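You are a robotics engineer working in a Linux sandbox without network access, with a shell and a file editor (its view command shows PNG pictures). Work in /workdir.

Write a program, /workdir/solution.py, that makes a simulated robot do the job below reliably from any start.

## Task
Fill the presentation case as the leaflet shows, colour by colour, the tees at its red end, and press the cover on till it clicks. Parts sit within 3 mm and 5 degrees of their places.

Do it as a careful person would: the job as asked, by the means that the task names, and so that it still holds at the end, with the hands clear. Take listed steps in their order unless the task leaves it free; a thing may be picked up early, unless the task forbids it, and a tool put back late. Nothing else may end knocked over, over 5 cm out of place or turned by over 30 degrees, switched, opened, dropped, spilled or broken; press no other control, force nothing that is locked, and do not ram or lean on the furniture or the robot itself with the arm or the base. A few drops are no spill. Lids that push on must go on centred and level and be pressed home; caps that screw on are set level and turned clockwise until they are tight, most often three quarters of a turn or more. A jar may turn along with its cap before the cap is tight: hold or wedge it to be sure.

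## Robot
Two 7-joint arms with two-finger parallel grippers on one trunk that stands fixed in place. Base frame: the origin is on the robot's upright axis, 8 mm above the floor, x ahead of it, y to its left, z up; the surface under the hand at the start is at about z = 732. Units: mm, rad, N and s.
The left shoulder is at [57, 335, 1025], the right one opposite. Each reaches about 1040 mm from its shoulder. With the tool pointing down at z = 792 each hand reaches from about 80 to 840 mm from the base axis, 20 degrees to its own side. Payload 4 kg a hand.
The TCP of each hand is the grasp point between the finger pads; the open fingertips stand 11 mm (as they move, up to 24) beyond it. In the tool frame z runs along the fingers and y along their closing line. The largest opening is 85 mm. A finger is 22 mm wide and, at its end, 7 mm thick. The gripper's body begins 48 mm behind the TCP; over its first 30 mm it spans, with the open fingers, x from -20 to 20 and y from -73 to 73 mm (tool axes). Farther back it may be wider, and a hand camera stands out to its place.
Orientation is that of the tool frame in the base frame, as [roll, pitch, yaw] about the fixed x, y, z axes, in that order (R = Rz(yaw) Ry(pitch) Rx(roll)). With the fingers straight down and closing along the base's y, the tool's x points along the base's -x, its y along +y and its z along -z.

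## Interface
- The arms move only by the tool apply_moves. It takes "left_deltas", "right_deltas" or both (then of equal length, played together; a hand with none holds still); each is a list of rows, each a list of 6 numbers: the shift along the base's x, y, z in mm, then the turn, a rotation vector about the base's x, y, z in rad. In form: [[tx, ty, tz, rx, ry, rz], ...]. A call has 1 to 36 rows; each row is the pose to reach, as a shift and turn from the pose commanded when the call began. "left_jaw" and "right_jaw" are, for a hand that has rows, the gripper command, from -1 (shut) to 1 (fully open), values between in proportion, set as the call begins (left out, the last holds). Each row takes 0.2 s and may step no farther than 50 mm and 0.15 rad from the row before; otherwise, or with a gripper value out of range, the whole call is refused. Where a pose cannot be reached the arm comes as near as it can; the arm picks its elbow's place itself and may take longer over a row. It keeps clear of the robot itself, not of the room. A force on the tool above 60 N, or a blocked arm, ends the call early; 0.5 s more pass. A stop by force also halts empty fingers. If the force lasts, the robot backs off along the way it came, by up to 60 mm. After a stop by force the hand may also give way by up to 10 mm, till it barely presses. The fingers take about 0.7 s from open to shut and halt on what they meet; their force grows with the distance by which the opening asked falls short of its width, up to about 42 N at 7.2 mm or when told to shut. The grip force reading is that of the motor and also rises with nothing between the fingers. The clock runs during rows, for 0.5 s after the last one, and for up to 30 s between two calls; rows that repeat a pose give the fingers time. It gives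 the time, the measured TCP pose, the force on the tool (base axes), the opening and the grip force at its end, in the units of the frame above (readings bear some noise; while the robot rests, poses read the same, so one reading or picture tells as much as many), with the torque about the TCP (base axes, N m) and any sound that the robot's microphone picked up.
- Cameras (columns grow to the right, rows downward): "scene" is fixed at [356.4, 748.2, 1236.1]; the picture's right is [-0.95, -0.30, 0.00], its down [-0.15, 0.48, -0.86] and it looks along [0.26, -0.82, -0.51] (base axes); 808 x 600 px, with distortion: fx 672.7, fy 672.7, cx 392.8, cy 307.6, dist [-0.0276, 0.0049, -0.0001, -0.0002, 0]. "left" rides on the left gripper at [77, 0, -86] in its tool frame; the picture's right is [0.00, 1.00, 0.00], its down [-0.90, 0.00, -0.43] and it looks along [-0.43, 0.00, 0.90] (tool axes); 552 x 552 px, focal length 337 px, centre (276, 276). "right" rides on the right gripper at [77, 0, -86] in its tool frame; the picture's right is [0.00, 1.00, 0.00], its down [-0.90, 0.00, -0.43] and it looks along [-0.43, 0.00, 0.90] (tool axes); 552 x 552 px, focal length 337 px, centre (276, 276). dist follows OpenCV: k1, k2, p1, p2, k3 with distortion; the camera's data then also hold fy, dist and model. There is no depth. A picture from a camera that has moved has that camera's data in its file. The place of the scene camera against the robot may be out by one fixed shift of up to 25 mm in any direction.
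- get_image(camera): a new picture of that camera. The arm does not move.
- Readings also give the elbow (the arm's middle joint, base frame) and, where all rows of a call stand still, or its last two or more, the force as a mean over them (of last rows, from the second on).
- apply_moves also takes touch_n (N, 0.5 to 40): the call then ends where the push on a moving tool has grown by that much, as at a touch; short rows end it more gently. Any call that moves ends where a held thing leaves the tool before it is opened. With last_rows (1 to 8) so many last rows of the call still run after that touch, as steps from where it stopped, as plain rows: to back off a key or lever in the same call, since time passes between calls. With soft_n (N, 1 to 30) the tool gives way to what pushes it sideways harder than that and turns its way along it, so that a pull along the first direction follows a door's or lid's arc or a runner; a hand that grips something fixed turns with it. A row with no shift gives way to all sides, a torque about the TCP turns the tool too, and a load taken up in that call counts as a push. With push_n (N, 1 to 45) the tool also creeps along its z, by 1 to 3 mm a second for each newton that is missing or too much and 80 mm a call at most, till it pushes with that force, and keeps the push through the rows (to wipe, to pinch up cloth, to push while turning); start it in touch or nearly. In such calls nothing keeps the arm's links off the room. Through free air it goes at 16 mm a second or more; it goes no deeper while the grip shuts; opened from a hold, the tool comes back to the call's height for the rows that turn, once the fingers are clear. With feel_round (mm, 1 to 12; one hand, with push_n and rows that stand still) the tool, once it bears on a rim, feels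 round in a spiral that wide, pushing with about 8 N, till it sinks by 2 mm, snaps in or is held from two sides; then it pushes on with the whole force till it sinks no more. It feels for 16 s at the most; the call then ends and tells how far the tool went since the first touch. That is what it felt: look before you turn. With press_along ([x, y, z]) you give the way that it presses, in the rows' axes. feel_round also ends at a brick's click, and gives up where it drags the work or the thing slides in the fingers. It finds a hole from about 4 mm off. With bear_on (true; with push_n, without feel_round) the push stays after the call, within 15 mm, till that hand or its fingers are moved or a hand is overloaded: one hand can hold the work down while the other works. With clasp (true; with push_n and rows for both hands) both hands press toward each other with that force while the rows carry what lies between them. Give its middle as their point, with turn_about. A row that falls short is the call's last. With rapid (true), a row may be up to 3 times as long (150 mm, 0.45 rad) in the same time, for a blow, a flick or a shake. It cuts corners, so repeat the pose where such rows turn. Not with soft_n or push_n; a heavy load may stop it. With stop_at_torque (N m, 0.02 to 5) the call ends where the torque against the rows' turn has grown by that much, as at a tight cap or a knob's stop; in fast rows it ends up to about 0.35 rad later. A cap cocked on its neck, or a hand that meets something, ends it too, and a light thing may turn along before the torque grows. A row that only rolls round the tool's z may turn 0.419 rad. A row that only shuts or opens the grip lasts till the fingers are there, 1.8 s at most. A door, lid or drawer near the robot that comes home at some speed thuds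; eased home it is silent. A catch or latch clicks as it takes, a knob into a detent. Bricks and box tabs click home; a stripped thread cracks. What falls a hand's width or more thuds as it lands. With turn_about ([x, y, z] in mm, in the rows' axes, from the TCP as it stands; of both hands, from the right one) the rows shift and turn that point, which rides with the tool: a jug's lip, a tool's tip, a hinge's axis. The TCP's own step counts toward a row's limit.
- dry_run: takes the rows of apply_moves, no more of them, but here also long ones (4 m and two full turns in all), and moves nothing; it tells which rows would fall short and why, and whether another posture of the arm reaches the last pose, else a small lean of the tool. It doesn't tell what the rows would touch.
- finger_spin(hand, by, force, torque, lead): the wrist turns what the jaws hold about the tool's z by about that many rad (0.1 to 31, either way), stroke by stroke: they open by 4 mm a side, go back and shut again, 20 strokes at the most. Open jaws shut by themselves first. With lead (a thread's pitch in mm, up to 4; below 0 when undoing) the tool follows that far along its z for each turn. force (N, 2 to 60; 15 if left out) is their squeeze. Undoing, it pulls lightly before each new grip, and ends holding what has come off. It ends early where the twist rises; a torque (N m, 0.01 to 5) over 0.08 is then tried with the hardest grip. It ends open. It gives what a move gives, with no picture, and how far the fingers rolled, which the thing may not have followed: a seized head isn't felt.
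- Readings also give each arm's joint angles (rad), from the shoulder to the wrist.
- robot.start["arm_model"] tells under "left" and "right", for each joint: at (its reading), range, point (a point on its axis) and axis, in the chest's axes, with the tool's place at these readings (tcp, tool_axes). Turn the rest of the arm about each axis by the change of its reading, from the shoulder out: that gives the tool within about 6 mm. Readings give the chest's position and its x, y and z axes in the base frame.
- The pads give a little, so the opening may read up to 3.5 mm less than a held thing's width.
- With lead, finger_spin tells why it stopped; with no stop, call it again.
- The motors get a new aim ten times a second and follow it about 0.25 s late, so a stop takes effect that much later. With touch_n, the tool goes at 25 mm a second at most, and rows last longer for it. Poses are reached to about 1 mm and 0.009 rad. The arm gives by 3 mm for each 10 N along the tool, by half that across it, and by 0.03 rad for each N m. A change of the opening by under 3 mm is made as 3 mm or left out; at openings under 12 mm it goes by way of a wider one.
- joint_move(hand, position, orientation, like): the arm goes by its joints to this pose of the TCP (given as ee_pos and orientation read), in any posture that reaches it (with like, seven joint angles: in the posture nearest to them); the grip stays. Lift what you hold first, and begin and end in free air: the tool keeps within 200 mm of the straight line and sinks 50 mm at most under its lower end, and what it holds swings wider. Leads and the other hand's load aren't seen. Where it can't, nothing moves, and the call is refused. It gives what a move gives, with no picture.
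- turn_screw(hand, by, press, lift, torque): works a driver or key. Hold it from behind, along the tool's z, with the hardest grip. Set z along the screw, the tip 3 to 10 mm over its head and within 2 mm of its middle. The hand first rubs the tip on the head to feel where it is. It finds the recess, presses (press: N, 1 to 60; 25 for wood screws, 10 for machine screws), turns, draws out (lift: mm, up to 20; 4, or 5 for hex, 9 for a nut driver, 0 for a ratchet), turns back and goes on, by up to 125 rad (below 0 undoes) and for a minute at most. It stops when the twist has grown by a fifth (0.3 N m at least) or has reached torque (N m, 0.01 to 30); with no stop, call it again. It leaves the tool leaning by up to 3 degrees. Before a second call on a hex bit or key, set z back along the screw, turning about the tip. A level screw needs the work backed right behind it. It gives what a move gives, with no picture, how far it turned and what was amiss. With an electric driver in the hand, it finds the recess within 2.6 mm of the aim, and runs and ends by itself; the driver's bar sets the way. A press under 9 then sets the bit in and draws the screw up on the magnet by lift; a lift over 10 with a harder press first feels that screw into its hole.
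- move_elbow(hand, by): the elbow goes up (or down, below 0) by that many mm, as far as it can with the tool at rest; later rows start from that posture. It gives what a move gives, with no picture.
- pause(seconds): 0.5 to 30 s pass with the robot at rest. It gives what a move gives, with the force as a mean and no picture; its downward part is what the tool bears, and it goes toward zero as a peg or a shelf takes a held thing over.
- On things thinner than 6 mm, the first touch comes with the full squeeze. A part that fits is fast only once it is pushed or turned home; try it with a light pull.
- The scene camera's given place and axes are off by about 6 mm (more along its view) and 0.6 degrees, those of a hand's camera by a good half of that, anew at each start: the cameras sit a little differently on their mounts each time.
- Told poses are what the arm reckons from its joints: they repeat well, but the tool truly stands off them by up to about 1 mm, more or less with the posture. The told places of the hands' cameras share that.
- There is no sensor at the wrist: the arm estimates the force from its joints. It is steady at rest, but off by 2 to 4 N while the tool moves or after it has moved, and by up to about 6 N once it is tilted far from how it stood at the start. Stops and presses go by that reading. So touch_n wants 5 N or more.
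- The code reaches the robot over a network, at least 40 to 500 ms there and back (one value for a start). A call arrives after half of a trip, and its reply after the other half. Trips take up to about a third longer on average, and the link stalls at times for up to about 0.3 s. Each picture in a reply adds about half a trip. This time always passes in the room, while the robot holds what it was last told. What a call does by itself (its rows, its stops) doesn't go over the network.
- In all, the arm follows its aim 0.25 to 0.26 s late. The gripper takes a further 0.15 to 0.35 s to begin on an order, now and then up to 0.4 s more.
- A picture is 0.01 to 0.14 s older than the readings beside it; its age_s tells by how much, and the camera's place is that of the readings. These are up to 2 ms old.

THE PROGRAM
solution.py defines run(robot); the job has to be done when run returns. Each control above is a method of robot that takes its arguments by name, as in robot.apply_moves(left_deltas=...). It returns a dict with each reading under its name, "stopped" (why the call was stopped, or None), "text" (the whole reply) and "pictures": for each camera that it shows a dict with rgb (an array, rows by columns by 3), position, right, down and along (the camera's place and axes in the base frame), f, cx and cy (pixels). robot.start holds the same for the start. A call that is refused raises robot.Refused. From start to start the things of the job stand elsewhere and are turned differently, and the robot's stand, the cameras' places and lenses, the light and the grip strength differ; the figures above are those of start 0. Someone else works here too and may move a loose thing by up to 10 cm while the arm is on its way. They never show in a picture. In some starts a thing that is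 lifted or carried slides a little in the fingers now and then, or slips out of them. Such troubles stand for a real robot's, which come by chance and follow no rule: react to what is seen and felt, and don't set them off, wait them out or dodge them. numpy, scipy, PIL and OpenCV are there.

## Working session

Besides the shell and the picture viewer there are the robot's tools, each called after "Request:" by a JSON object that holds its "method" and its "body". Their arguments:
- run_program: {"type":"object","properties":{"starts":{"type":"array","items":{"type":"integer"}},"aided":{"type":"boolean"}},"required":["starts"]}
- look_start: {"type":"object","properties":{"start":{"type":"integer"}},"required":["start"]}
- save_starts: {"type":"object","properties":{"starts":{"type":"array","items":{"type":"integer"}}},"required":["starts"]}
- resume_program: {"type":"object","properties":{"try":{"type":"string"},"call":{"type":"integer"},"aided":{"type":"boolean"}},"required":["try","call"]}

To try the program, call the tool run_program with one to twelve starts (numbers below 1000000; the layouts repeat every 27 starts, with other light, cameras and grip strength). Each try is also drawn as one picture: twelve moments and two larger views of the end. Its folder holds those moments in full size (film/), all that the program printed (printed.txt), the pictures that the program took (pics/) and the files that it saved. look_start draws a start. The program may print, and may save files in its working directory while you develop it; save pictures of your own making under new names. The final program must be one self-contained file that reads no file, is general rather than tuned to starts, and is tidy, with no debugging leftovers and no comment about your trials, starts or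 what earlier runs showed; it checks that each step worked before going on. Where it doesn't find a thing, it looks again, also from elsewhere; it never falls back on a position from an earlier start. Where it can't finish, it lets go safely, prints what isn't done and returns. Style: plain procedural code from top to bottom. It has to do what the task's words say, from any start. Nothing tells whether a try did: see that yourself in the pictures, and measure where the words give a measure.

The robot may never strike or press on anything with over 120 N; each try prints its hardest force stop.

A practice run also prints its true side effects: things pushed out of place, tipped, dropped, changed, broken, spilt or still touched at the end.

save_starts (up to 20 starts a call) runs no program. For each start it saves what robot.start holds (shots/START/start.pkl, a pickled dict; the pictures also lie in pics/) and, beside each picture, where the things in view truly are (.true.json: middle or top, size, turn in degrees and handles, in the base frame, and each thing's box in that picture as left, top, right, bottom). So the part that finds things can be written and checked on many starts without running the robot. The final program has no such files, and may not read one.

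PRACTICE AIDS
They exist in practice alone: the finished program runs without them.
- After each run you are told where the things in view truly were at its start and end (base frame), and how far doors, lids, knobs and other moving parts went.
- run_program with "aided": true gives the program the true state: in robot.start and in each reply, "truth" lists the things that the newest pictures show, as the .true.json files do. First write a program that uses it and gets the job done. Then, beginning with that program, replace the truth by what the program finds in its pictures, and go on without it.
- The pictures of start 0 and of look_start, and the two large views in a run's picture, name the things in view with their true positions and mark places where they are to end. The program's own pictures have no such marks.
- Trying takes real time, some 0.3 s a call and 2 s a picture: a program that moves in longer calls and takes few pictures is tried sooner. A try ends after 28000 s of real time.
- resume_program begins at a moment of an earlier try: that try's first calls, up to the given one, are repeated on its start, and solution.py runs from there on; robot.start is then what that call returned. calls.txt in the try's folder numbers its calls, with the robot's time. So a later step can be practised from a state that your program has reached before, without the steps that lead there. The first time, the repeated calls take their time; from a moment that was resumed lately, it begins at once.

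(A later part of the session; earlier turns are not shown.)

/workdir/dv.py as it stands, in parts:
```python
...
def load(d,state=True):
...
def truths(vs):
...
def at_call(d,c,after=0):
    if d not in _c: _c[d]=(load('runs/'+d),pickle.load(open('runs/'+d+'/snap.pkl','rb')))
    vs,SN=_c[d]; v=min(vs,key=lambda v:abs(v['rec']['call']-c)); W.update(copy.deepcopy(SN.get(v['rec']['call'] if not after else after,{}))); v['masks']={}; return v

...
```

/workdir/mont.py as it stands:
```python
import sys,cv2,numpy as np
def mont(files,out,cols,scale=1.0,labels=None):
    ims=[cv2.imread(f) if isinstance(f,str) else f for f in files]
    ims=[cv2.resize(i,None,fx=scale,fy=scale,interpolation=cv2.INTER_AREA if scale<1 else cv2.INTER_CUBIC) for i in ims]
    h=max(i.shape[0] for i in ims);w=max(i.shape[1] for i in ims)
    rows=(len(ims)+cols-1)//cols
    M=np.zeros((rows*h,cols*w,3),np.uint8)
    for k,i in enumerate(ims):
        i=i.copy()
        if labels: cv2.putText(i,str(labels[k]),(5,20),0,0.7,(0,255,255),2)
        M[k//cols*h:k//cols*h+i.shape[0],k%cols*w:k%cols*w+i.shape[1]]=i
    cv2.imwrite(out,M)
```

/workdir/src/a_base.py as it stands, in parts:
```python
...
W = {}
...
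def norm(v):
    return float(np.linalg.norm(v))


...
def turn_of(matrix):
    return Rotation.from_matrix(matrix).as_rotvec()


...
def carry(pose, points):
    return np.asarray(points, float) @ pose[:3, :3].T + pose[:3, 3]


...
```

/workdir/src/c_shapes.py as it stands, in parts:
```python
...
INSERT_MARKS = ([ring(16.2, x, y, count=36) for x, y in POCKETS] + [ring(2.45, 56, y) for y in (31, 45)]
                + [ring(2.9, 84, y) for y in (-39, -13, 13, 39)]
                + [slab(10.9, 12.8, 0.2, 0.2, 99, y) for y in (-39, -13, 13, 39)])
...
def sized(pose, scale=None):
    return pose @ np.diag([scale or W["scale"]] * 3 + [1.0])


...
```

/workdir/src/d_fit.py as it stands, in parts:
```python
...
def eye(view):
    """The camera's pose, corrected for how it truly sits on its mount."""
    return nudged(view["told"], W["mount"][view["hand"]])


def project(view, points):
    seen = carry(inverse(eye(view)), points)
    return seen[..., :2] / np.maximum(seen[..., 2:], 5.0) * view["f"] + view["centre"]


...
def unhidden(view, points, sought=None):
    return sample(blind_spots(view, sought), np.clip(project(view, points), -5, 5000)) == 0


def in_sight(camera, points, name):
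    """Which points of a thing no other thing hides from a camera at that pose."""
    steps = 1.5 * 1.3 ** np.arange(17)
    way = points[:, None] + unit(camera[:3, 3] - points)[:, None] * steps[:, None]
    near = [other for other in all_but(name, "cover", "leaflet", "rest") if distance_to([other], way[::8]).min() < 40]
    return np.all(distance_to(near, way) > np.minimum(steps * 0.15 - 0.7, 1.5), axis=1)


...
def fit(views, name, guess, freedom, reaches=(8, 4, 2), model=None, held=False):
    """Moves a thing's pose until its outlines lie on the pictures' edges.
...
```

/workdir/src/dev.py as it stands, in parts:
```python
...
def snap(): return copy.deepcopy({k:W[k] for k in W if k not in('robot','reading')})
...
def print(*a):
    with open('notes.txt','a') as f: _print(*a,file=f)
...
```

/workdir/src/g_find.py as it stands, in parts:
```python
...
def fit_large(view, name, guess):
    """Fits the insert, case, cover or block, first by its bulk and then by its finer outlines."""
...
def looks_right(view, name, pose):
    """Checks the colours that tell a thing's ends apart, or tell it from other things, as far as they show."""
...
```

```bash
cd /workdir && cat > tmp/q3.py <<'EOF'
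from dv import *
items=[]
for d in sorted(glob.glob('runs/027*'))[:12]:
    vs=load(d); T=truths(vs[:10]); SN=pickle.load(open(d+'/snap.pkl','rb'))
    if 'tee block' in T: print(d[5:],np.array(T['tee block']['size'])/W['scale'],round(norm((np.array(T['tee block']['centre'])-T['pitch mark repairer']['centre'])[:2])/W['scale'],1),round(norm((np.array(T['tee block']['centre'])-T['yellow castle tee']['centre'])[:2])/W['scale'],1))
v=at_call('027_start107',144,143); v['held']=dict(W['held']); P=W['at']['insert']
print(fit([v],'insert',P,[6,6,.7,0,0,.1],(8,5,3,2))[1],looks_right(v,'insert',P))
pts=carry(sized(P),np.mean(INSERT_MARKS[-4:],axis=1)); print(unhidden(v,pts),in_sight(eye(v),pts,'insert'),project(v,pts))
Q,s=fit_large(v,'insert',P); print((Q-P)[:3,3],turn_of(Q[:3,:3]@P[:3,:3].T))
EOF
./py tmp/q3.py
```

```text
027_start100 [224.69  43.66  23.43] 90.0 87.9
027_start101 [224.73  44.3   23.77] 89.8 88.7
027_start102 [225.14  44.03  24.02] 89.1 88.1
027_start103 [225.71  43.92  24.51] 89.4 88.4
027_start104 [224.35  44.46  23.78] 89.0 89.0
027_start105 [224.99  43.72  23.46] 90.0 88.0
027_start106 [225.28  43.81  23.99] 90.3 88.2
027_start107 [224.68  43.66  24.49] 89.6 88.5
027_start108 [225.06  43.56  23.85] 90.1 88.1
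027_start109 [225.01  43.58  24.33] 89.8 88.5
027_start110 [224.48  44.09  24.05] 89.3 88.3
027_start111 [225.06  43.53  24.42] 90.3 88.1
0.0 True
[False False False False] [ True  True  True  True] [[428.9  481.99]
 [460.22 462.8 ]
 [492.77 442.85]
 [526.62 422.11]]
[ 0.    0.   -0.42] [0. 0. 0.]
```

```bash
cd /workdir && wc -l src/*.py && cat b.sh && cat src/a_base.py src/b_arm.py
```

```text
  102 src/a_base.py
  181 src/b_arm.py
  135 src/c_shapes.py
  181 src/d_fit.py
   39 src/dev.py
   43 src/e_colour.py
  131 src/f_move.py
  387 src/g_find.py
  135 src/h_track.py
  567 src/i_hold.py
   26 src/j_main.py
   15 src/x0.py
   35 src/x1.py
   19 src/x2.py
   18 src/x3.py
   10 src/x4.py
    6 src/x5.py
   14 src/x6.py
   18 src/x7.py
 2062 total
cd /workdir; cat src/[a-p]_*.py src/dev.py src/$1.py > solution.py; python3 -m py_compile solution.py
"""Fills the golf gift case in the leaflet's order and presses its cover on.

Poses are 4 x 4 matrices in the base frame; lengths are in mm and angles in rad.
"""
import itertools
import re

import cv2
import numpy as np
from scipy.ndimage import gaussian_filter1d
from scipy.optimize import least_squares
from scipy.spatial.transform import Rotation

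HANDS = ("left", "right")
OTHER = {"left": "right", "right": "left"}
SIDE = {"left": 1.0, "right": -1.0}
UP = np.array([0.0, 0.0, 1.0])

# What the program knows in this run: the robot, its readings and the things found.
W = {}


# ------------------------------------------------------------------ geometry

def norm(v):
    return float(np.linalg.norm(v))


def unit(v):
    v = np.asarray(v, float)
    return v / np.maximum(np.linalg.norm(v, axis=-1, keepdims=True), 1e-12)


def wrap(angle):
    return (angle + np.pi) % (2 * np.pi) - np.pi


def turn(vector):
    return cv2.Rodrigues(np.asarray(vector, float))[0]


def turn_of(matrix):
    return Rotation.from_matrix(matrix).as_rotvec()


def heading(yaw):
    return np.array([np.cos(yaw), np.sin(yaw), 0.0])


def bearing(v):
    return float(np.arctan2(v[1], v[0]))


def angle_between(a, b):
    return float(np.arccos(np.clip(unit(a) @ unit(b), -1, 1)))


def swing(a, b):
    """The shortest turn that takes direction a to direction b."""
    return turn(unit(np.cross(a, b)) * angle_between(a, b))


def frame(origin=(0, 0, 0), axes=None):
    pose = np.eye(4)
    pose[:3, 3] = origin
    if axes is not None:
        pose[:3, :3] = axes
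    return pose


def level(origin, yaw):
    return frame(origin, turn(UP * yaw))


def inverse(pose):
    return frame(-pose[:3, :3].T @ pose[:3, 3], pose[:3, :3].T)


def carry(pose, points):
    return np.asarray(points, float) @ pose[:3, :3].T + pose[:3, 3]


def shifted(pose, shift):
    return frame(pose[:3, 3] + shift, pose[:3, :3])


def nudged(pose, change):
    """The pose after a shift and a turn (six numbers) in its own axes."""
    return pose @ frame(change[:3], turn(change[3:6]))


def tool_axes(yaw, lean=0.0, toward=None):
    """Fingers down, the camera looking along yaw, the fingertips leaning toward a bearing."""
    upright = turn(UP * yaw) @ np.diag([-1.0, 1.0, -1.0])
    return turn(np.cross(heading(yaw if toward is None else toward), UP) * lean) @ upright


def yaw_and_lean(axes):
    """Splits the tool's axes into the yaw of tool_axes and the lean as a rotation vector."""
    lean = swing(-UP, axes[:, 2])
    return bearing(-(lean.T @ axes)[:, 0]), turn_of(lean)


# ------------------------------------------------------------------ the arms

def command(name, **arguments):
    reply = getattr(W["robot"], name)(**arguments)
    if "left_ee_pos" in reply:
        W["reading"] = reply
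    for sounds in re.findall("heard: (.*)", reply["text"]):
        W["heard"].update(re.findall("[a-z]+", sounds))
    return reply


def tcp(hand):
    axes = Rotation.from_euler("xyz", W["reading"][hand + "_orientation"]).as_matrix()
    return frame(W["reading"][hand + "_ee_pos"], axes)


def opening(hand):
    return W["reading"][hand + "_grip_width"]


def force(hand):
    return np.array(W["reading"][hand + "_contact_force"], float)


def finger_reach(width):
    """How far the fingertips stand beyond the TCP at an opening."""
    return np.sqrt(57.1 ** 2 - (width / 2 - 5.5) ** 2) - 32.8


def joints(hand):
    return np.array(W["reading"][hand + "_joint angles"], float)


def link_turn(spin, bend):
    c, s, cb, sb = np.cos(spin), np.sin(spin), np.cos(bend), np.sin(bend)
    return np.array([[c * cb, -s, c * sb], [s * cb, c, s * sb], [-sb, 0.0, cb]])


def learn_arm(hand):
    """Shoulder, link lengths, joint senses and ranges, from the robot's own arm model."""
    start = W["robot"].start
    model = start["arm_model"][hand]
    points = np.array(model["point"] + [model["tcp"]]) + start["chest position"]
    links = np.diff(points[[0, 1, 3, 5, 7]], axis=0)
    sense = np.ones(7)
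    sense[::2] = np.sign(np.sum(np.array(model["axis"])[::2] * links, axis=1))
    W["arms"][hand] = arm = {"shoulder": np.r_[points[0, :2], points[1, 2]], "sense": sense, "flange": np.eye(3),
                             "links": np.linalg.norm(links[1:], axis=1), "range": np.array(model["range"])}
    arm["flange"] = arm_pose(hand, model["at"])[:3, :3].T @ np.array(model["tool_axes"]).T


def arm_pose(hand, angles):
    """The TCP's pose at these joint angles, good to a centimetre or two."""
    arm = W["arms"][hand]
    angles = angles * arm["sense"]
    point, axes = arm["shoulder"], np.eye(3)
    for k, length in enumerate(arm["links"]):
        axes = axes @ link_turn(angles[2 * k], angles[2 * k + 1])
        point = point + axes[:, 2] * length
    return frame(point, axes @ link_turn(angles[6], 0.0) @ arm["flange"])


def wrist_span(hand, pose):
    arm = W["arms"][hand]
    return pose[:3, 3] - pose[:3, 2] * arm["links"][2] - arm["shoulder"]


def spare_reach(hand, pose):
    return W["arms"][hand]["links"][:2].sum() - norm(wrist_span(hand, pose))


def posture(hand, pose):
    """Joint angles for a pose with the elbow up and out and every joint off its ends, or None."""
    if spare_reach(hand, pose) < 5:
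        return None
    arm = W["arms"][hand]
    span = wrist_span(hand, pose)
    upper, lower = arm["links"][:2]
    way = unit(span)
    along = (upper ** 2 - lower ** 2 + span @ span) / (2 * norm(span))
    for swivel in (0.5, 0.7, 0.3, 0.9, 0.1, 1.1, -0.1, 1.3, -0.3):
        out = turn(-way * SIDE[hand] * swivel) @ unit(UP - way * way[2])
        elbow = way * along + out * np.sqrt(max(upper ** 2 - along ** 2, 0.0))
        axes, angles = np.eye(3), []
        for link in (elbow, span - elbow, pose[:3, 2]):
            angles += [bearing(link @ axes), angle_between(link, axes[:, 2])]
            axes = axes @ link_turn(*angles[-2:])
        angles = arm["sense"] * (angles + [bearing((axes.T @ pose[:3, :3] @ arm["flange"].T)[:, 0])])
        room = np.minimum(angles - arm["range"][:, 0], arm["range"][:, 1] - angles)
        if np.all(room > [0.2, 0.2, 0.2, 0.1, 0.3, 0.12, 0.15]):
            return angles
    return None


def rows_to(hand, poses):
    now = tcp(hand)
    return [[float(x) for x in np.r_[p[:3, 3] - now[:3, 3], turn_of(p[:3, :3] @ now[:3, :3].T)]]
            for p in poses]


def play(hand, poses, width=None, **options):
    """Runs the hand through the poses; tells whether it got through without a stop."""
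    if width is not None:
        options[hand + "_jaw"] = float(np.clip(width / 42.5 - 1, -1, 1))
    for first in range(0, len(poses), 22):
        rows = rows_to(hand, poses[first:first + 22])
        lead = int(max(norm(rows[0][:3]) / 49, norm(rows[0][3:]) / 0.147))
        if lead > 2:
            return False
        rows = [[x * k / (lead + 1) for x in rows[0]] for k in range(1, lead + 1)] + rows
        if command("apply_moves", **{hand + "_deltas": rows}, **options)["stopped"]:
            return False
    return True


def between(a, b, step=35.0):
    """Poses along the straight way from a (left out) to b."""
    shift, spin = b[:3, 3] - a[:3, 3], turn_of(b[:3, :3] @ a[:3, :3].T)
    count = int(max(norm(shift) / step, norm(spin) / 0.1)) + 1
    return [frame(a[:3, 3] + shift * u, turn(spin * u) @ a[:3, :3]) for u in np.arange(1, count + 1) / count]


def line(hand, goal, step=35.0, width=None, **options):
    return play(hand, between(tcp(hand), goal, step) + [goal], width, **options)


def jaws(hand, width, rows=4):
    play(hand, [tcp(hand)] * rows, width)
    return opening(hand)


def within_reach(hand, pose, spare=10.0):
    """The pose, leant outward about the TCP as far as the arm needs to reach it."""
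    outward = heading(bearing(pose[:3, 3] - W["arms"][hand]["shoulder"]))
    for _ in range(110):
        if spare_reach(hand, pose) >= spare:
            break
        pose = frame(pose[:3, 3], turn(np.cross(outward, UP) * 0.01) @ pose[:3, :3])
    return pose


def spin_to(hand, goal):
    """The turn about the vertical that leads to the goal without winding the last joint to its end."""
    first, last = joints(hand), posture(hand, goal)
    way = [] if last is None else [arm_pose(hand, first + (last - first) * u) for u in np.linspace(0, 1, 16)]
    yaws = np.unwrap([yaw_and_lean(pose[:3, :3])[0] for pose in [tcp(hand)] + way + [goal]])
    return yaws[-1] - yaws[0]


def route(hand, goal, height, pull=0.0):
    """Closely spaced poses: up to the height, across (bowed toward the robot by pull) and down to the goal."""
    start = tcp(hand)
    a, b = (shifted(pose, UP * max(height - pose[2, 3], 0.0)) for pose in (start, goal))
    (yaw, lean_a), (_, lean_b) = yaw_and_lean(a[:3, :3]), yaw_and_lean(b[:3, :3])
    spin = spin_to(hand, goal)
    across = [frame(a[:3, 3] * (1 - u) + b[:3, 3] * u - [pull * np.sin(np.pi * u), 0, 0],
                    turn(lean_a * (1 - u) + lean_b * u) @ tool_axes(yaw + spin * u))
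              for u in np.linspace(0, 1, 50)]
    return [start] + [within_reach(hand, pose, 6.0) for pose in between(start, a, 15) + across + between(b, goal, 15)]


def paced(poses, longest):
    """Rows along closely spaced poses that start and end gently."""
    effort = [max(norm(b[:3, 3] - a[:3, 3]) / longest, norm(turn_of(b[:3, :3] @ a[:3, :3].T)) / 0.14, 1e-6)
              for a, b in zip(poses, poses[1:])]
    run = np.r_[0, np.cumsum(effort)]
    count = int(run[-1]) + 3
    pace = np.minimum(np.minimum(np.arange(1, count + 1), np.arange(count, 0, -1)), 3)
    rows = []
    for place in np.interp(np.cumsum(pace) / pace.sum() * run[-1], run, np.arange(len(run))):
        k = min(int(place), len(poses) - 2)
        step = inverse(poses[k]) @ poses[k + 1]
        rows.append(nudged(poses[k], np.r_[step[:3, 3], turn_of(step[:3, :3])] * (place - k)))
    return rows


def is_at(hand, goal, distance=4.0):
    gap = inverse(goal) @ tcp(hand)
    return norm(gap[:3, 3]) < distance and norm(turn_of(gap[:3, :3])) < distance / 80
```

```bash
cd /workdir && cat src/c_shapes.py src/d_fit.py src/e_colour.py
```

```text
# ------------------------------------------------------------------ shapes
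# A shape is a list of convex pieces, each a cloud of corner points, at nominal size.
# The whole set is scaled by one factor, which is measured on the insert.

def box(x0, x1, y0, y1, z0, z1):
    return np.array(list(itertools.product((x0, x1), (y0, y1), (z0, z1))), float)


def slab(length, width, z0, z1, x=0.0, y=0.0):
    return box(x - length / 2, x + length / 2, y - width / 2, y + width / 2, z0, z1)


def rounded(piece, radius):
    """A box with its edges rounded off."""
    signs = np.sign(piece - piece.mean(axis=0))
    return (piece[:, None] + signs[:, None] * radius * (unit(box(0, 1, 0, 1, 0, 1)[1:]) - 1)).reshape(-1, 3)


def ring(radius, x=0.0, y=0.0, z=0.0, count=20):
    angles = np.arange(count) * 2 * np.pi / count
    return np.c_[x + radius * np.cos(angles), y + radius * np.sin(angles), np.full(count, z)]


def lathe(profile, y=0.0):
    """A turned shape about z, from (height, radius) pairs."""
    return [np.r_[ring(r0, 0.0, y, z0), ring(r1, 0.0, y, z1)]
            for (z0, r0), (z1, r1) in zip(profile, profile[1:]) if z1 > z0]


# Case, cover and tee block have their origin under their middle, with x along their length.
# The case's x points to its red end.
FLOOR, RIM = 12.0, 30.0
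PLINTH, WALLS, RED_WALL = slab(245.6, 140.6, 0, 11), slab(233, 129, 8, RIM), box(108.2, 116.5, -64.5, 64.5, FLOOR, RIM)
COVER, HANDLE = slab(238.9, 134.2, 0, 71.1), rounded(slab(56.3, 13.7, 72.5, 90.8), 2.4)
BLOCK_TOP, BLOCK_END_HOLE = 24.0, 88.0
BLOCK = slab(225, 44, 0, BLOCK_TOP)

# The insert's origin is the middle of its top; x points to the tee end.
THICK, BALL_RISE = 22.0, 13.9
INSERT, TAB = slab(214, 110, -THICK, 0), slab(12, 28, 0, 20, 56, -8)
POCKETS = [(x, y) for y in (27, -27) for x in (-78, -28, 22)]
SOCKETS = {"repairer": (56, 38), "pink tee": (84, 39), "yellow tee": (84, 13),
           "blue tee": (84, -13), "red tee": (84, -39)}
INSERT_MARKS = ([ring(16.2, x, y, count=36) for x, y in POCKETS] + [ring(2.45, 56, y) for y in (31, 45)]
                + [ring(2.9, 84, y) for y in (-39, -13, 13, 39)]
                + [slab(10.9, 12.8, 0.2, 0.2, 99, y) for y in (-39, -13, 13, 39)])

# Tees and repairer have their origin at the shoulder, with z up to the head.
SPIKE, BALL = 20.0, 21.35
HEADS = {"repairer": 34.0, "pink tee": 36.0, "yellow tee": 30.0, "blue tee": 24.0, "red tee": 18.0}
TEES = [name for name in HEADS if name != "repairer"]
REPAIRER = ([rounded(slab(7, 22, 0, 34), 2)]
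            + [piece for y in (-7, 7) for piece in lathe([(-SPIKE, 0.7), (-13, 2), (0, 2)], y)])

GLOBE = np.concatenate([ring(BALL * np.cos(a), z=BALL * np.sin(a), count=int(36 * np.cos(a)) + 3)
                        for a in np.linspace(-1.5, 1.5, 19)])

# The leaflet's origin is the middle of its foot; z runs up its sloping face.
LEAFLET = box(0, 60, -200, 200, 0, 315)

# What the cameras look for: per thing, the shapes that show in each colour ("edge": by any edge at all).
MODELS = {"insert": [("edge", INSERT_MARKS)],
          "case": [("wood", [rounded(PLINTH, 1.6), rounded(WALLS, 2.9)]), ("red", [rounded(RED_WALL, 2.9)])],
          "cover": [("dark wood", [HANDLE]), ("edge", [COVER])],
          "block": [("wood", [BLOCK])], "repairer": [("white", REPAIRER)], "ball": [("edge", [GLOBE])]}
MODELS.update({name: [(name.split()[0], lathe([(-SPIKE, 0.6), (-13, 2.5), (0, 2.5), (0, 6), (2, 6), (6, 4.5),
                                               (HEADS[name] - 10, 4.5), (HEADS[name] - 6, 5.8), (HEADS[name], 6.05)]))]
               for name in TEES})
FULL_INSERT = [("edge", [GLOBE + (*pocket, BALL_RISE) for pocket in POCKETS])]
BULKS = {"insert": [("green", [INSERT, TAB])], **{name: MODELS[name][:1] for name in ("case", "cover", "block")}}

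# What stands in the way of hands and cameras: per kind, boxes and the radius of their edges.
SOLIDS = {"insert": ([INSERT, TAB], 0), "case": ([PLINTH, WALLS], 0), "cover": ([COVER, slab(56, 14, 73, 91)], 0), "block": ([BLOCK], 0),
          "repairer": ([slab(7, 22, -SPIKE, 34)], 2), "leaflet": ([LEAFLET], 0), "rest": ([slab(193, 115, 0, 10)], 0),
          "ball": ([slab(2 * BALL, 2 * BALL, -BALL, BALL)], BALL)}
SOLIDS.update({name: ([slab(12, 12, -SPIKE + 4, HEADS[name])], 4) for name in TEES})


def kind(name):
    return "ball" if "ball" in name else name


def sized(pose, scale=None):
    return pose @ np.diag([scale or W["scale"]] * 3 + [1.0])


def pieces_of(name, pose):
    return [carry(sized(pose), piece) for piece in SOLIDS[kind(name)][0]]


def box_distance(piece, points, radius=0.0):
    beyond = np.abs(points - piece.mean(axis=0)) - np.ptp(piece, axis=0) / 2 + radius
    return np.linalg.norm(np.maximum(beyond, 0), axis=-1) + np.minimum(beyond.max(axis=-1), 0) - radius


def distance_to(names, points):
    """Each point's distance to the nearest of these things; below zero inside one."""
    nearest = np.full(np.shape(points)[:-1], 500.0)
    for name in names:
        pieces, radius = SOLIDS[kind(name)]
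        local = carry(inverse(W["at"][name]), points) / W["scale"]
        for piece in pieces:
            nearest = np.minimum(nearest, box_distance(piece, local, radius) * W["scale"])
    return nearest


def all_but(*names):
    return [name for name in W["at"] if name not in names]


def gripper_shape(width):
    """The hand as boxes in the tool frame, from the fingertips back; the last four are behind its camera."""
    tip, half = finger_reach(width), width / 2
    finger = [box(-11, 11, half, half + 7.5, tip - 38, tip),
              box(-8, 8, half, half + 13, tip - 38, tip - 7),
              box(-14, 14, half, half + 22, tip - 50, tip - 36),
              box(-20, 20, half, half + 34, tip - 62, tip - 48),
              box(-20, 20, 5, min(half + 56, 73), -80, tip - 60)]
    fingers = [piece * [1, side, 1] for piece in finger for side in (1, -1)]
    return fingers + [box(-20, 20, -20, 20, -80, -48), box(-40, 40, -42, 42, -330, -74),
                      box(-56, -34, -16, 16, -125, -82), box(62, 104, -22, 22, -116, -76),
                      box(38, 85, -48, 48, -200, -125)]


def gripper_points(width):
    """Points over the hand's surface, closest together on the fingers."""
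    points = []
    for number, piece in enumerate(gripper_shape(width)):
        low, high = piece.min(axis=0), piece.max(axis=0)
        counts = ((high - low) / (4.5 if number < 4 else 12 if number < 8 else 25)).astype(int) + 2
        grid = np.stack(np.meshgrid(*map(np.linspace, low, high, counts)), -1).reshape(-1, 3)
        points.append(grid[((grid == low) | (grid == high)).any(axis=1)])
    return np.concatenate(points)


# ------------------------------------------------------------------ cameras and outline fitting

def take_view(hand):
    picture = command("get_image", camera=hand)["pictures"][hand]
    return make_view(hand, picture, opening(hand), tcp(hand))


def make_view(hand, picture, width, tool):
    return {"hand": hand, "rgb": cv2.GaussianBlur(np.asarray(picture["rgb"], np.float32), (0, 0), 0.6),
            "told": frame(picture["position"], np.c_[picture["right"], picture["down"], picture["along"]]),
            "f": picture["f"], "centre": np.array([picture["cx"], picture["cy"]]) - 0.5,
            "width": width, "tool": tool, "masks": {}, "held": dict(W["held"])}


def is_calibrated(hand):
    return W["mount"][hand].any()


def eye(view):
    """The camera's pose, corrected for how it truly sits on its mount."""
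    return nudged(view["told"], W["mount"][view["hand"]])


def project(view, points):
    seen = carry(inverse(eye(view)), points)
    return seen[..., :2] / np.maximum(seen[..., 2:], 5.0) * view["f"] + view["centre"]


def rays(view, pixels):
    flat = (np.asarray(pixels, float) - view["centre"]) / view["f"]
    return unit(np.concatenate([flat, np.ones_like(flat[..., :1])], -1) @ eye(view)[:3, :3].T)


def at_height(view, pixels, z):
    """Where the rays through pixels meet the level z."""
    origin, ways = eye(view)[:3, 3], rays(view, pixels)
    return origin + ways * (z - origin[2]) / np.minimum(ways[..., 2:], -0.02)


def sample(image, pixels):
    grid = np.asarray(pixels, np.float32)
    rows = grid.reshape(len(grid), -1, 2)
    values = cv2.remap(image, rows, None, cv2.INTER_LINEAR, borderMode=cv2.BORDER_REPLICATE)
    return values.reshape(grid.shape[:-1] + image.shape[2:])


def grown(mask, pixels):
    kernel = cv2.getStructuringElement(cv2.MORPH_ELLIPSE, (2 * abs(pixels) + 1,) * 2)
    return (cv2.dilate if pixels > 0 else cv2.erode)(mask.astype(np.uint8), kernel)


def silhouette(view, pieces):
    mask = np.zeros(view["rgb"].shape[:2], np.uint8)
    for piece in pieces:
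        hull = cv2.convexHull(np.clip(project(view, piece) * 8, -1e5, 1e5).astype(np.int32))
        cv2.fillConvexPoly(mask, hull, 1, shift=3)
    return mask


def blind_spots(view, sought=None):
    """Pixels taken up by the hand itself, by what it holds (unless that is sought) and by the border."""
    hand = [carry(view["tool"], piece) for piece in gripper_shape(view["width"])[:-4]]
    mask = grown(silhouette(view, hand), 2 if is_calibrated(view["hand"]) else 14)
    name, grip = view["held"].get(view["hand"], (sought, None))
    if name not in (sought, "cover"):
        mask |= grown(silhouette(view, pieces_of(name, view["tool"] @ grip)), 4)
    mask[:3], mask[-3:], mask[:, :3], mask[:, -3:] = 1, 1, 1, 1
    return mask


def unhidden(view, points, sought=None):
    return sample(blind_spots(view, sought), np.clip(project(view, points), -5, 5000)) == 0


def in_sight(camera, points, name):
    """Which points of a thing no other thing hides from a camera at that pose."""
    steps = 1.5 * 1.3 ** np.arange(17)
    way = points[:, None] + unit(camera[:3, 3] - points)[:, None] * steps[:, None]
    near = [other for other in all_but(name, "cover", "leaflet", "rest") if distance_to([other], way[::8]).min() < 40]
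    return np.all(distance_to(near, way) > np.minimum(steps * 0.15 - 0.7, 1.5), axis=1)


def outline(view, shape, pose, blind):
    """Points (in the shape's frame) along its visible outline, and the outward normals in the picture."""
    points, normals, owners, hulls = [], [], [], []
    for number, piece in enumerate(shape):
        pixels = project(view, carry(pose, piece))
        order = cv2.convexHull(pixels.astype(np.float32), returnPoints=False)[:, 0]
        order = np.r_[order, order[0]]
        sides = np.diff(pixels[order], axis=0)
        outward = unit(sides[:, ::-1] * [1, -1])
        run = np.r_[0, np.cumsum(np.linalg.norm(sides, axis=1))]
        count = int(np.clip(run[-1] / 2, 8, 60 + run[-1] ** 0.5 * 4))
        place = np.interp((np.arange(count) + 0.5) / count * run[-1], run, np.arange(len(run)))
        side = np.minimum(place.astype(int), len(sides) - 1)
        share = (place - side)[:, None]
        points.append(piece[order[side]] * (1 - share) + piece[order[side + 1]] * share)
        normals.append(outward[side])
        owners.append(np.full(count, number))
        hulls.append((outward, np.sum(outward * pixels[order[:-1]], axis=1)))
    points, normals, owners = map(np.concatenate, (points, normals, owners))
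    pixels = project(view, carry(pose, points))
    keep = sample(blind, pixels) == 0
    for number, (outward, offset) in enumerate(hulls):
        keep &= (owners == number) | (((pixels + 0.3 * normals) @ outward.T - offset).max(axis=1) > 0)
    return points[keep], normals[keep]


def find_edges(view, pixels, normals, reach, colour):
    """Searches along each normal for where the colour ends or for any edge."""
    steps = np.arange(-reach - 3, reach + 3.1, 0.5)
    along = normals[:, ::-1] * [1, -1]
    grid = (pixels[:, None, None] + normals[:, None, None] * steps[:, None, None]
            + along[:, None, None] * np.array([[-0.8], [0.0], [0.8]]))
    profile = sample(view["rgb"], grid).mean(axis=2)
    slope = np.linalg.norm(gaussian_filter1d(profile, 1.3, axis=1, order=1), axis=2) * 2
    weight = np.exp(-0.7 * (steps / reach) ** 2) * (np.abs(steps) <= reach)
    rows = np.arange(len(pixels))
    found = np.ones(len(pixels), bool)
    if colour != "edge":
        inside = sample(colour_mask(view, colour).astype(np.float32), grid).mean(axis=2)
        fall = -gaussian_filter1d(inside, 3.0, axis=1, order=1) * 7.5
        rough = np.argmax(fall * weight, axis=1)
        found = fall[rows, rough] > 0.4
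        weight = np.exp(-0.5 * ((steps - steps[rough][:, None]) / 1.6) ** 2)
    peaks = np.zeros_like(slope)
    peaks[:, 1:-1] = slope[:, 1:-1] * ((slope[:, 1:-1] >= slope[:, :-2]) & (slope[:, 1:-1] > slope[:, 2:]))
    best = np.clip(np.argmax(np.sqrt(peaks) * weight, axis=1), 1, len(steps) - 2)
    before, top, after = (slope[rows, best + k] for k in (-1, 0, 1))
    offset = steps[best] + np.clip(0.25 * (after - before) / np.maximum(2 * top - before - after, 1e-6), -0.3, 0.3)
    return pixels + normals * offset[:, None], found & (peaks[rows, best] > 1.5)


def match_outlines(views, name, model, pose, reach):
    """Pairs the outlines of a model with edges; also counts the points looked for."""
    matches, sought = [], 0
    for view in views:
        blind = blind_spots(view, name)
        for colour, shape in model:
            points, normals = outline(view, shape, pose(view), blind)
            if len(points):
                places = carry(pose(view), points)
                edges, found = find_edges(view, project(view, places), normals, reach, colour)
                seen = in_sight(eye(view), places, name)
                sought += seen.sum()
                matches.append((view, points[seen & found], normals[seen & found], edges[seen & found]))
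    return matches, sought


def misfit(matches, pose):
    return np.concatenate([np.zeros(0)] + [np.sum((project(view, carry(pose(view), points)) - edges) * normals, axis=1)
                                           for view, points, normals, edges in matches])


def softened(errors, width):
    """Residuals whose squares grow only slowly past width, so that wrong edges count little."""
    return np.sign(errors) * width * np.sqrt(np.log1p((errors / width) ** 2))


def fit(views, name, guess, freedom, reaches=(8, 4, 2), model=None, held=False):
    """Moves a thing's pose until its outlines lie on the pictures' edges.

    freedom is how far each of the six pose numbers may be expected to change. With held, pose
    and freedom are in the tool frame. Gives the pose and the share of the outline that fits.
    """
    freedom = np.array(freedom, float)
    spread = np.kron(np.eye(2), guess[:3, :3].T if held else np.eye(3)) @ np.diag(freedom)[:, freedom > 0]

    def posed(x):
        pose = sized(nudged(guess, spread @ x))
        return lambda view: view["tool"] @ pose if held else pose

    x = np.zeros(spread.shape[1])
    for reach in reaches:
        matches, sought = match_outlines(views, name, model or MODELS[kind(name)], posed(x), reach)
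        if sum(len(match[1]) for match in matches) < 12:
            return guess, 0.0
        x = least_squares(lambda x: np.r_[softened(misfit(matches, posed(x)), reach / 4), x], x, max_nfev=25).x
    return nudged(guess, spread @ x), float(np.sum(np.abs(misfit(matches, posed(x))) < 1.3)) / sought



# ------------------------------------------------------------------ colours

# name: middle hue and spread in degrees, least saturation, least brightness
HUES = {"green": (153, 34, 0.35, 0.08), "blue": (219, 15, 0.55, 0.1), "red": (356, 18, 0.5, 0.1),
        "pink": (326, 30, 0.22, 0.15), "yellow": (58, 19, 0.45, 0.15), "orange": (19, 16, 0.42, 0.45)}


def learn_table_colour(views):
    """The table fills most of a survey; its colour tells the camera's cast and brightness."""
    grid = grid_at(W["table"], 10.0, np.array([[350.0, -450.0], [800.0, 450.0]]))
    colours = [sample(view["rgb"], project(view, grid))[unhidden(view, grid)] for view in views]
    W["table colour"][views[0]["hand"]] = np.median(np.concatenate(colours), axis=0)


def has_hue(hsv, colour):
    middle, spread, least_saturation, least_value = HUES[colour]
    return ((np.abs((hsv[..., 0] - middle + 180) % 360 - 180) < spread)
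            & (hsv[..., 1] > least_saturation) & (hsv[..., 2] > least_value))


def colour_mask(view, colour):
    if colour not in view["masks"]:
        hsv = cv2.cvtColor(view["rgb"] / 255, cv2.COLOR_RGB2HSV)
        table = W["table colour"][view["hand"]]
        red, green, blue = cv2.split(view["rgb"])
        if colour == "wood":
            mask = (red > np.clip(1.25 * table[0] / table[2], 0.95, 1.3) * blue + 2) & (red > 0.92 * green)
        elif colour == "dark wood":
            mask = colour_mask(view, "wood") & (green < 0.8 * table[1])
        elif colour == "blue":
            redness = red / (blue + 1) * table[2] / table[0]
            mask = grown(has_hue(hsv, colour) & (redness < 0.48), 2) & (redness < 0.62)
        elif colour == "white":
            mask = (hsv[..., 1] < 0.25) & (red > 1.15 * table[0]) & (red > 1.15 * table[0] / table[2] * blue)
        elif colour == "table":
            ratio = np.log((view["rgb"] + 1) / table)
            mask = (np.ptp(ratio, axis=2) < 0.22) & (np.abs(ratio[..., 1]) < 0.7)
        else:
            mask = has_hue(hsv, colour)
        view["masks"][colour] = mask.astype(np.uint8)
    return view["masks"][colour]
```

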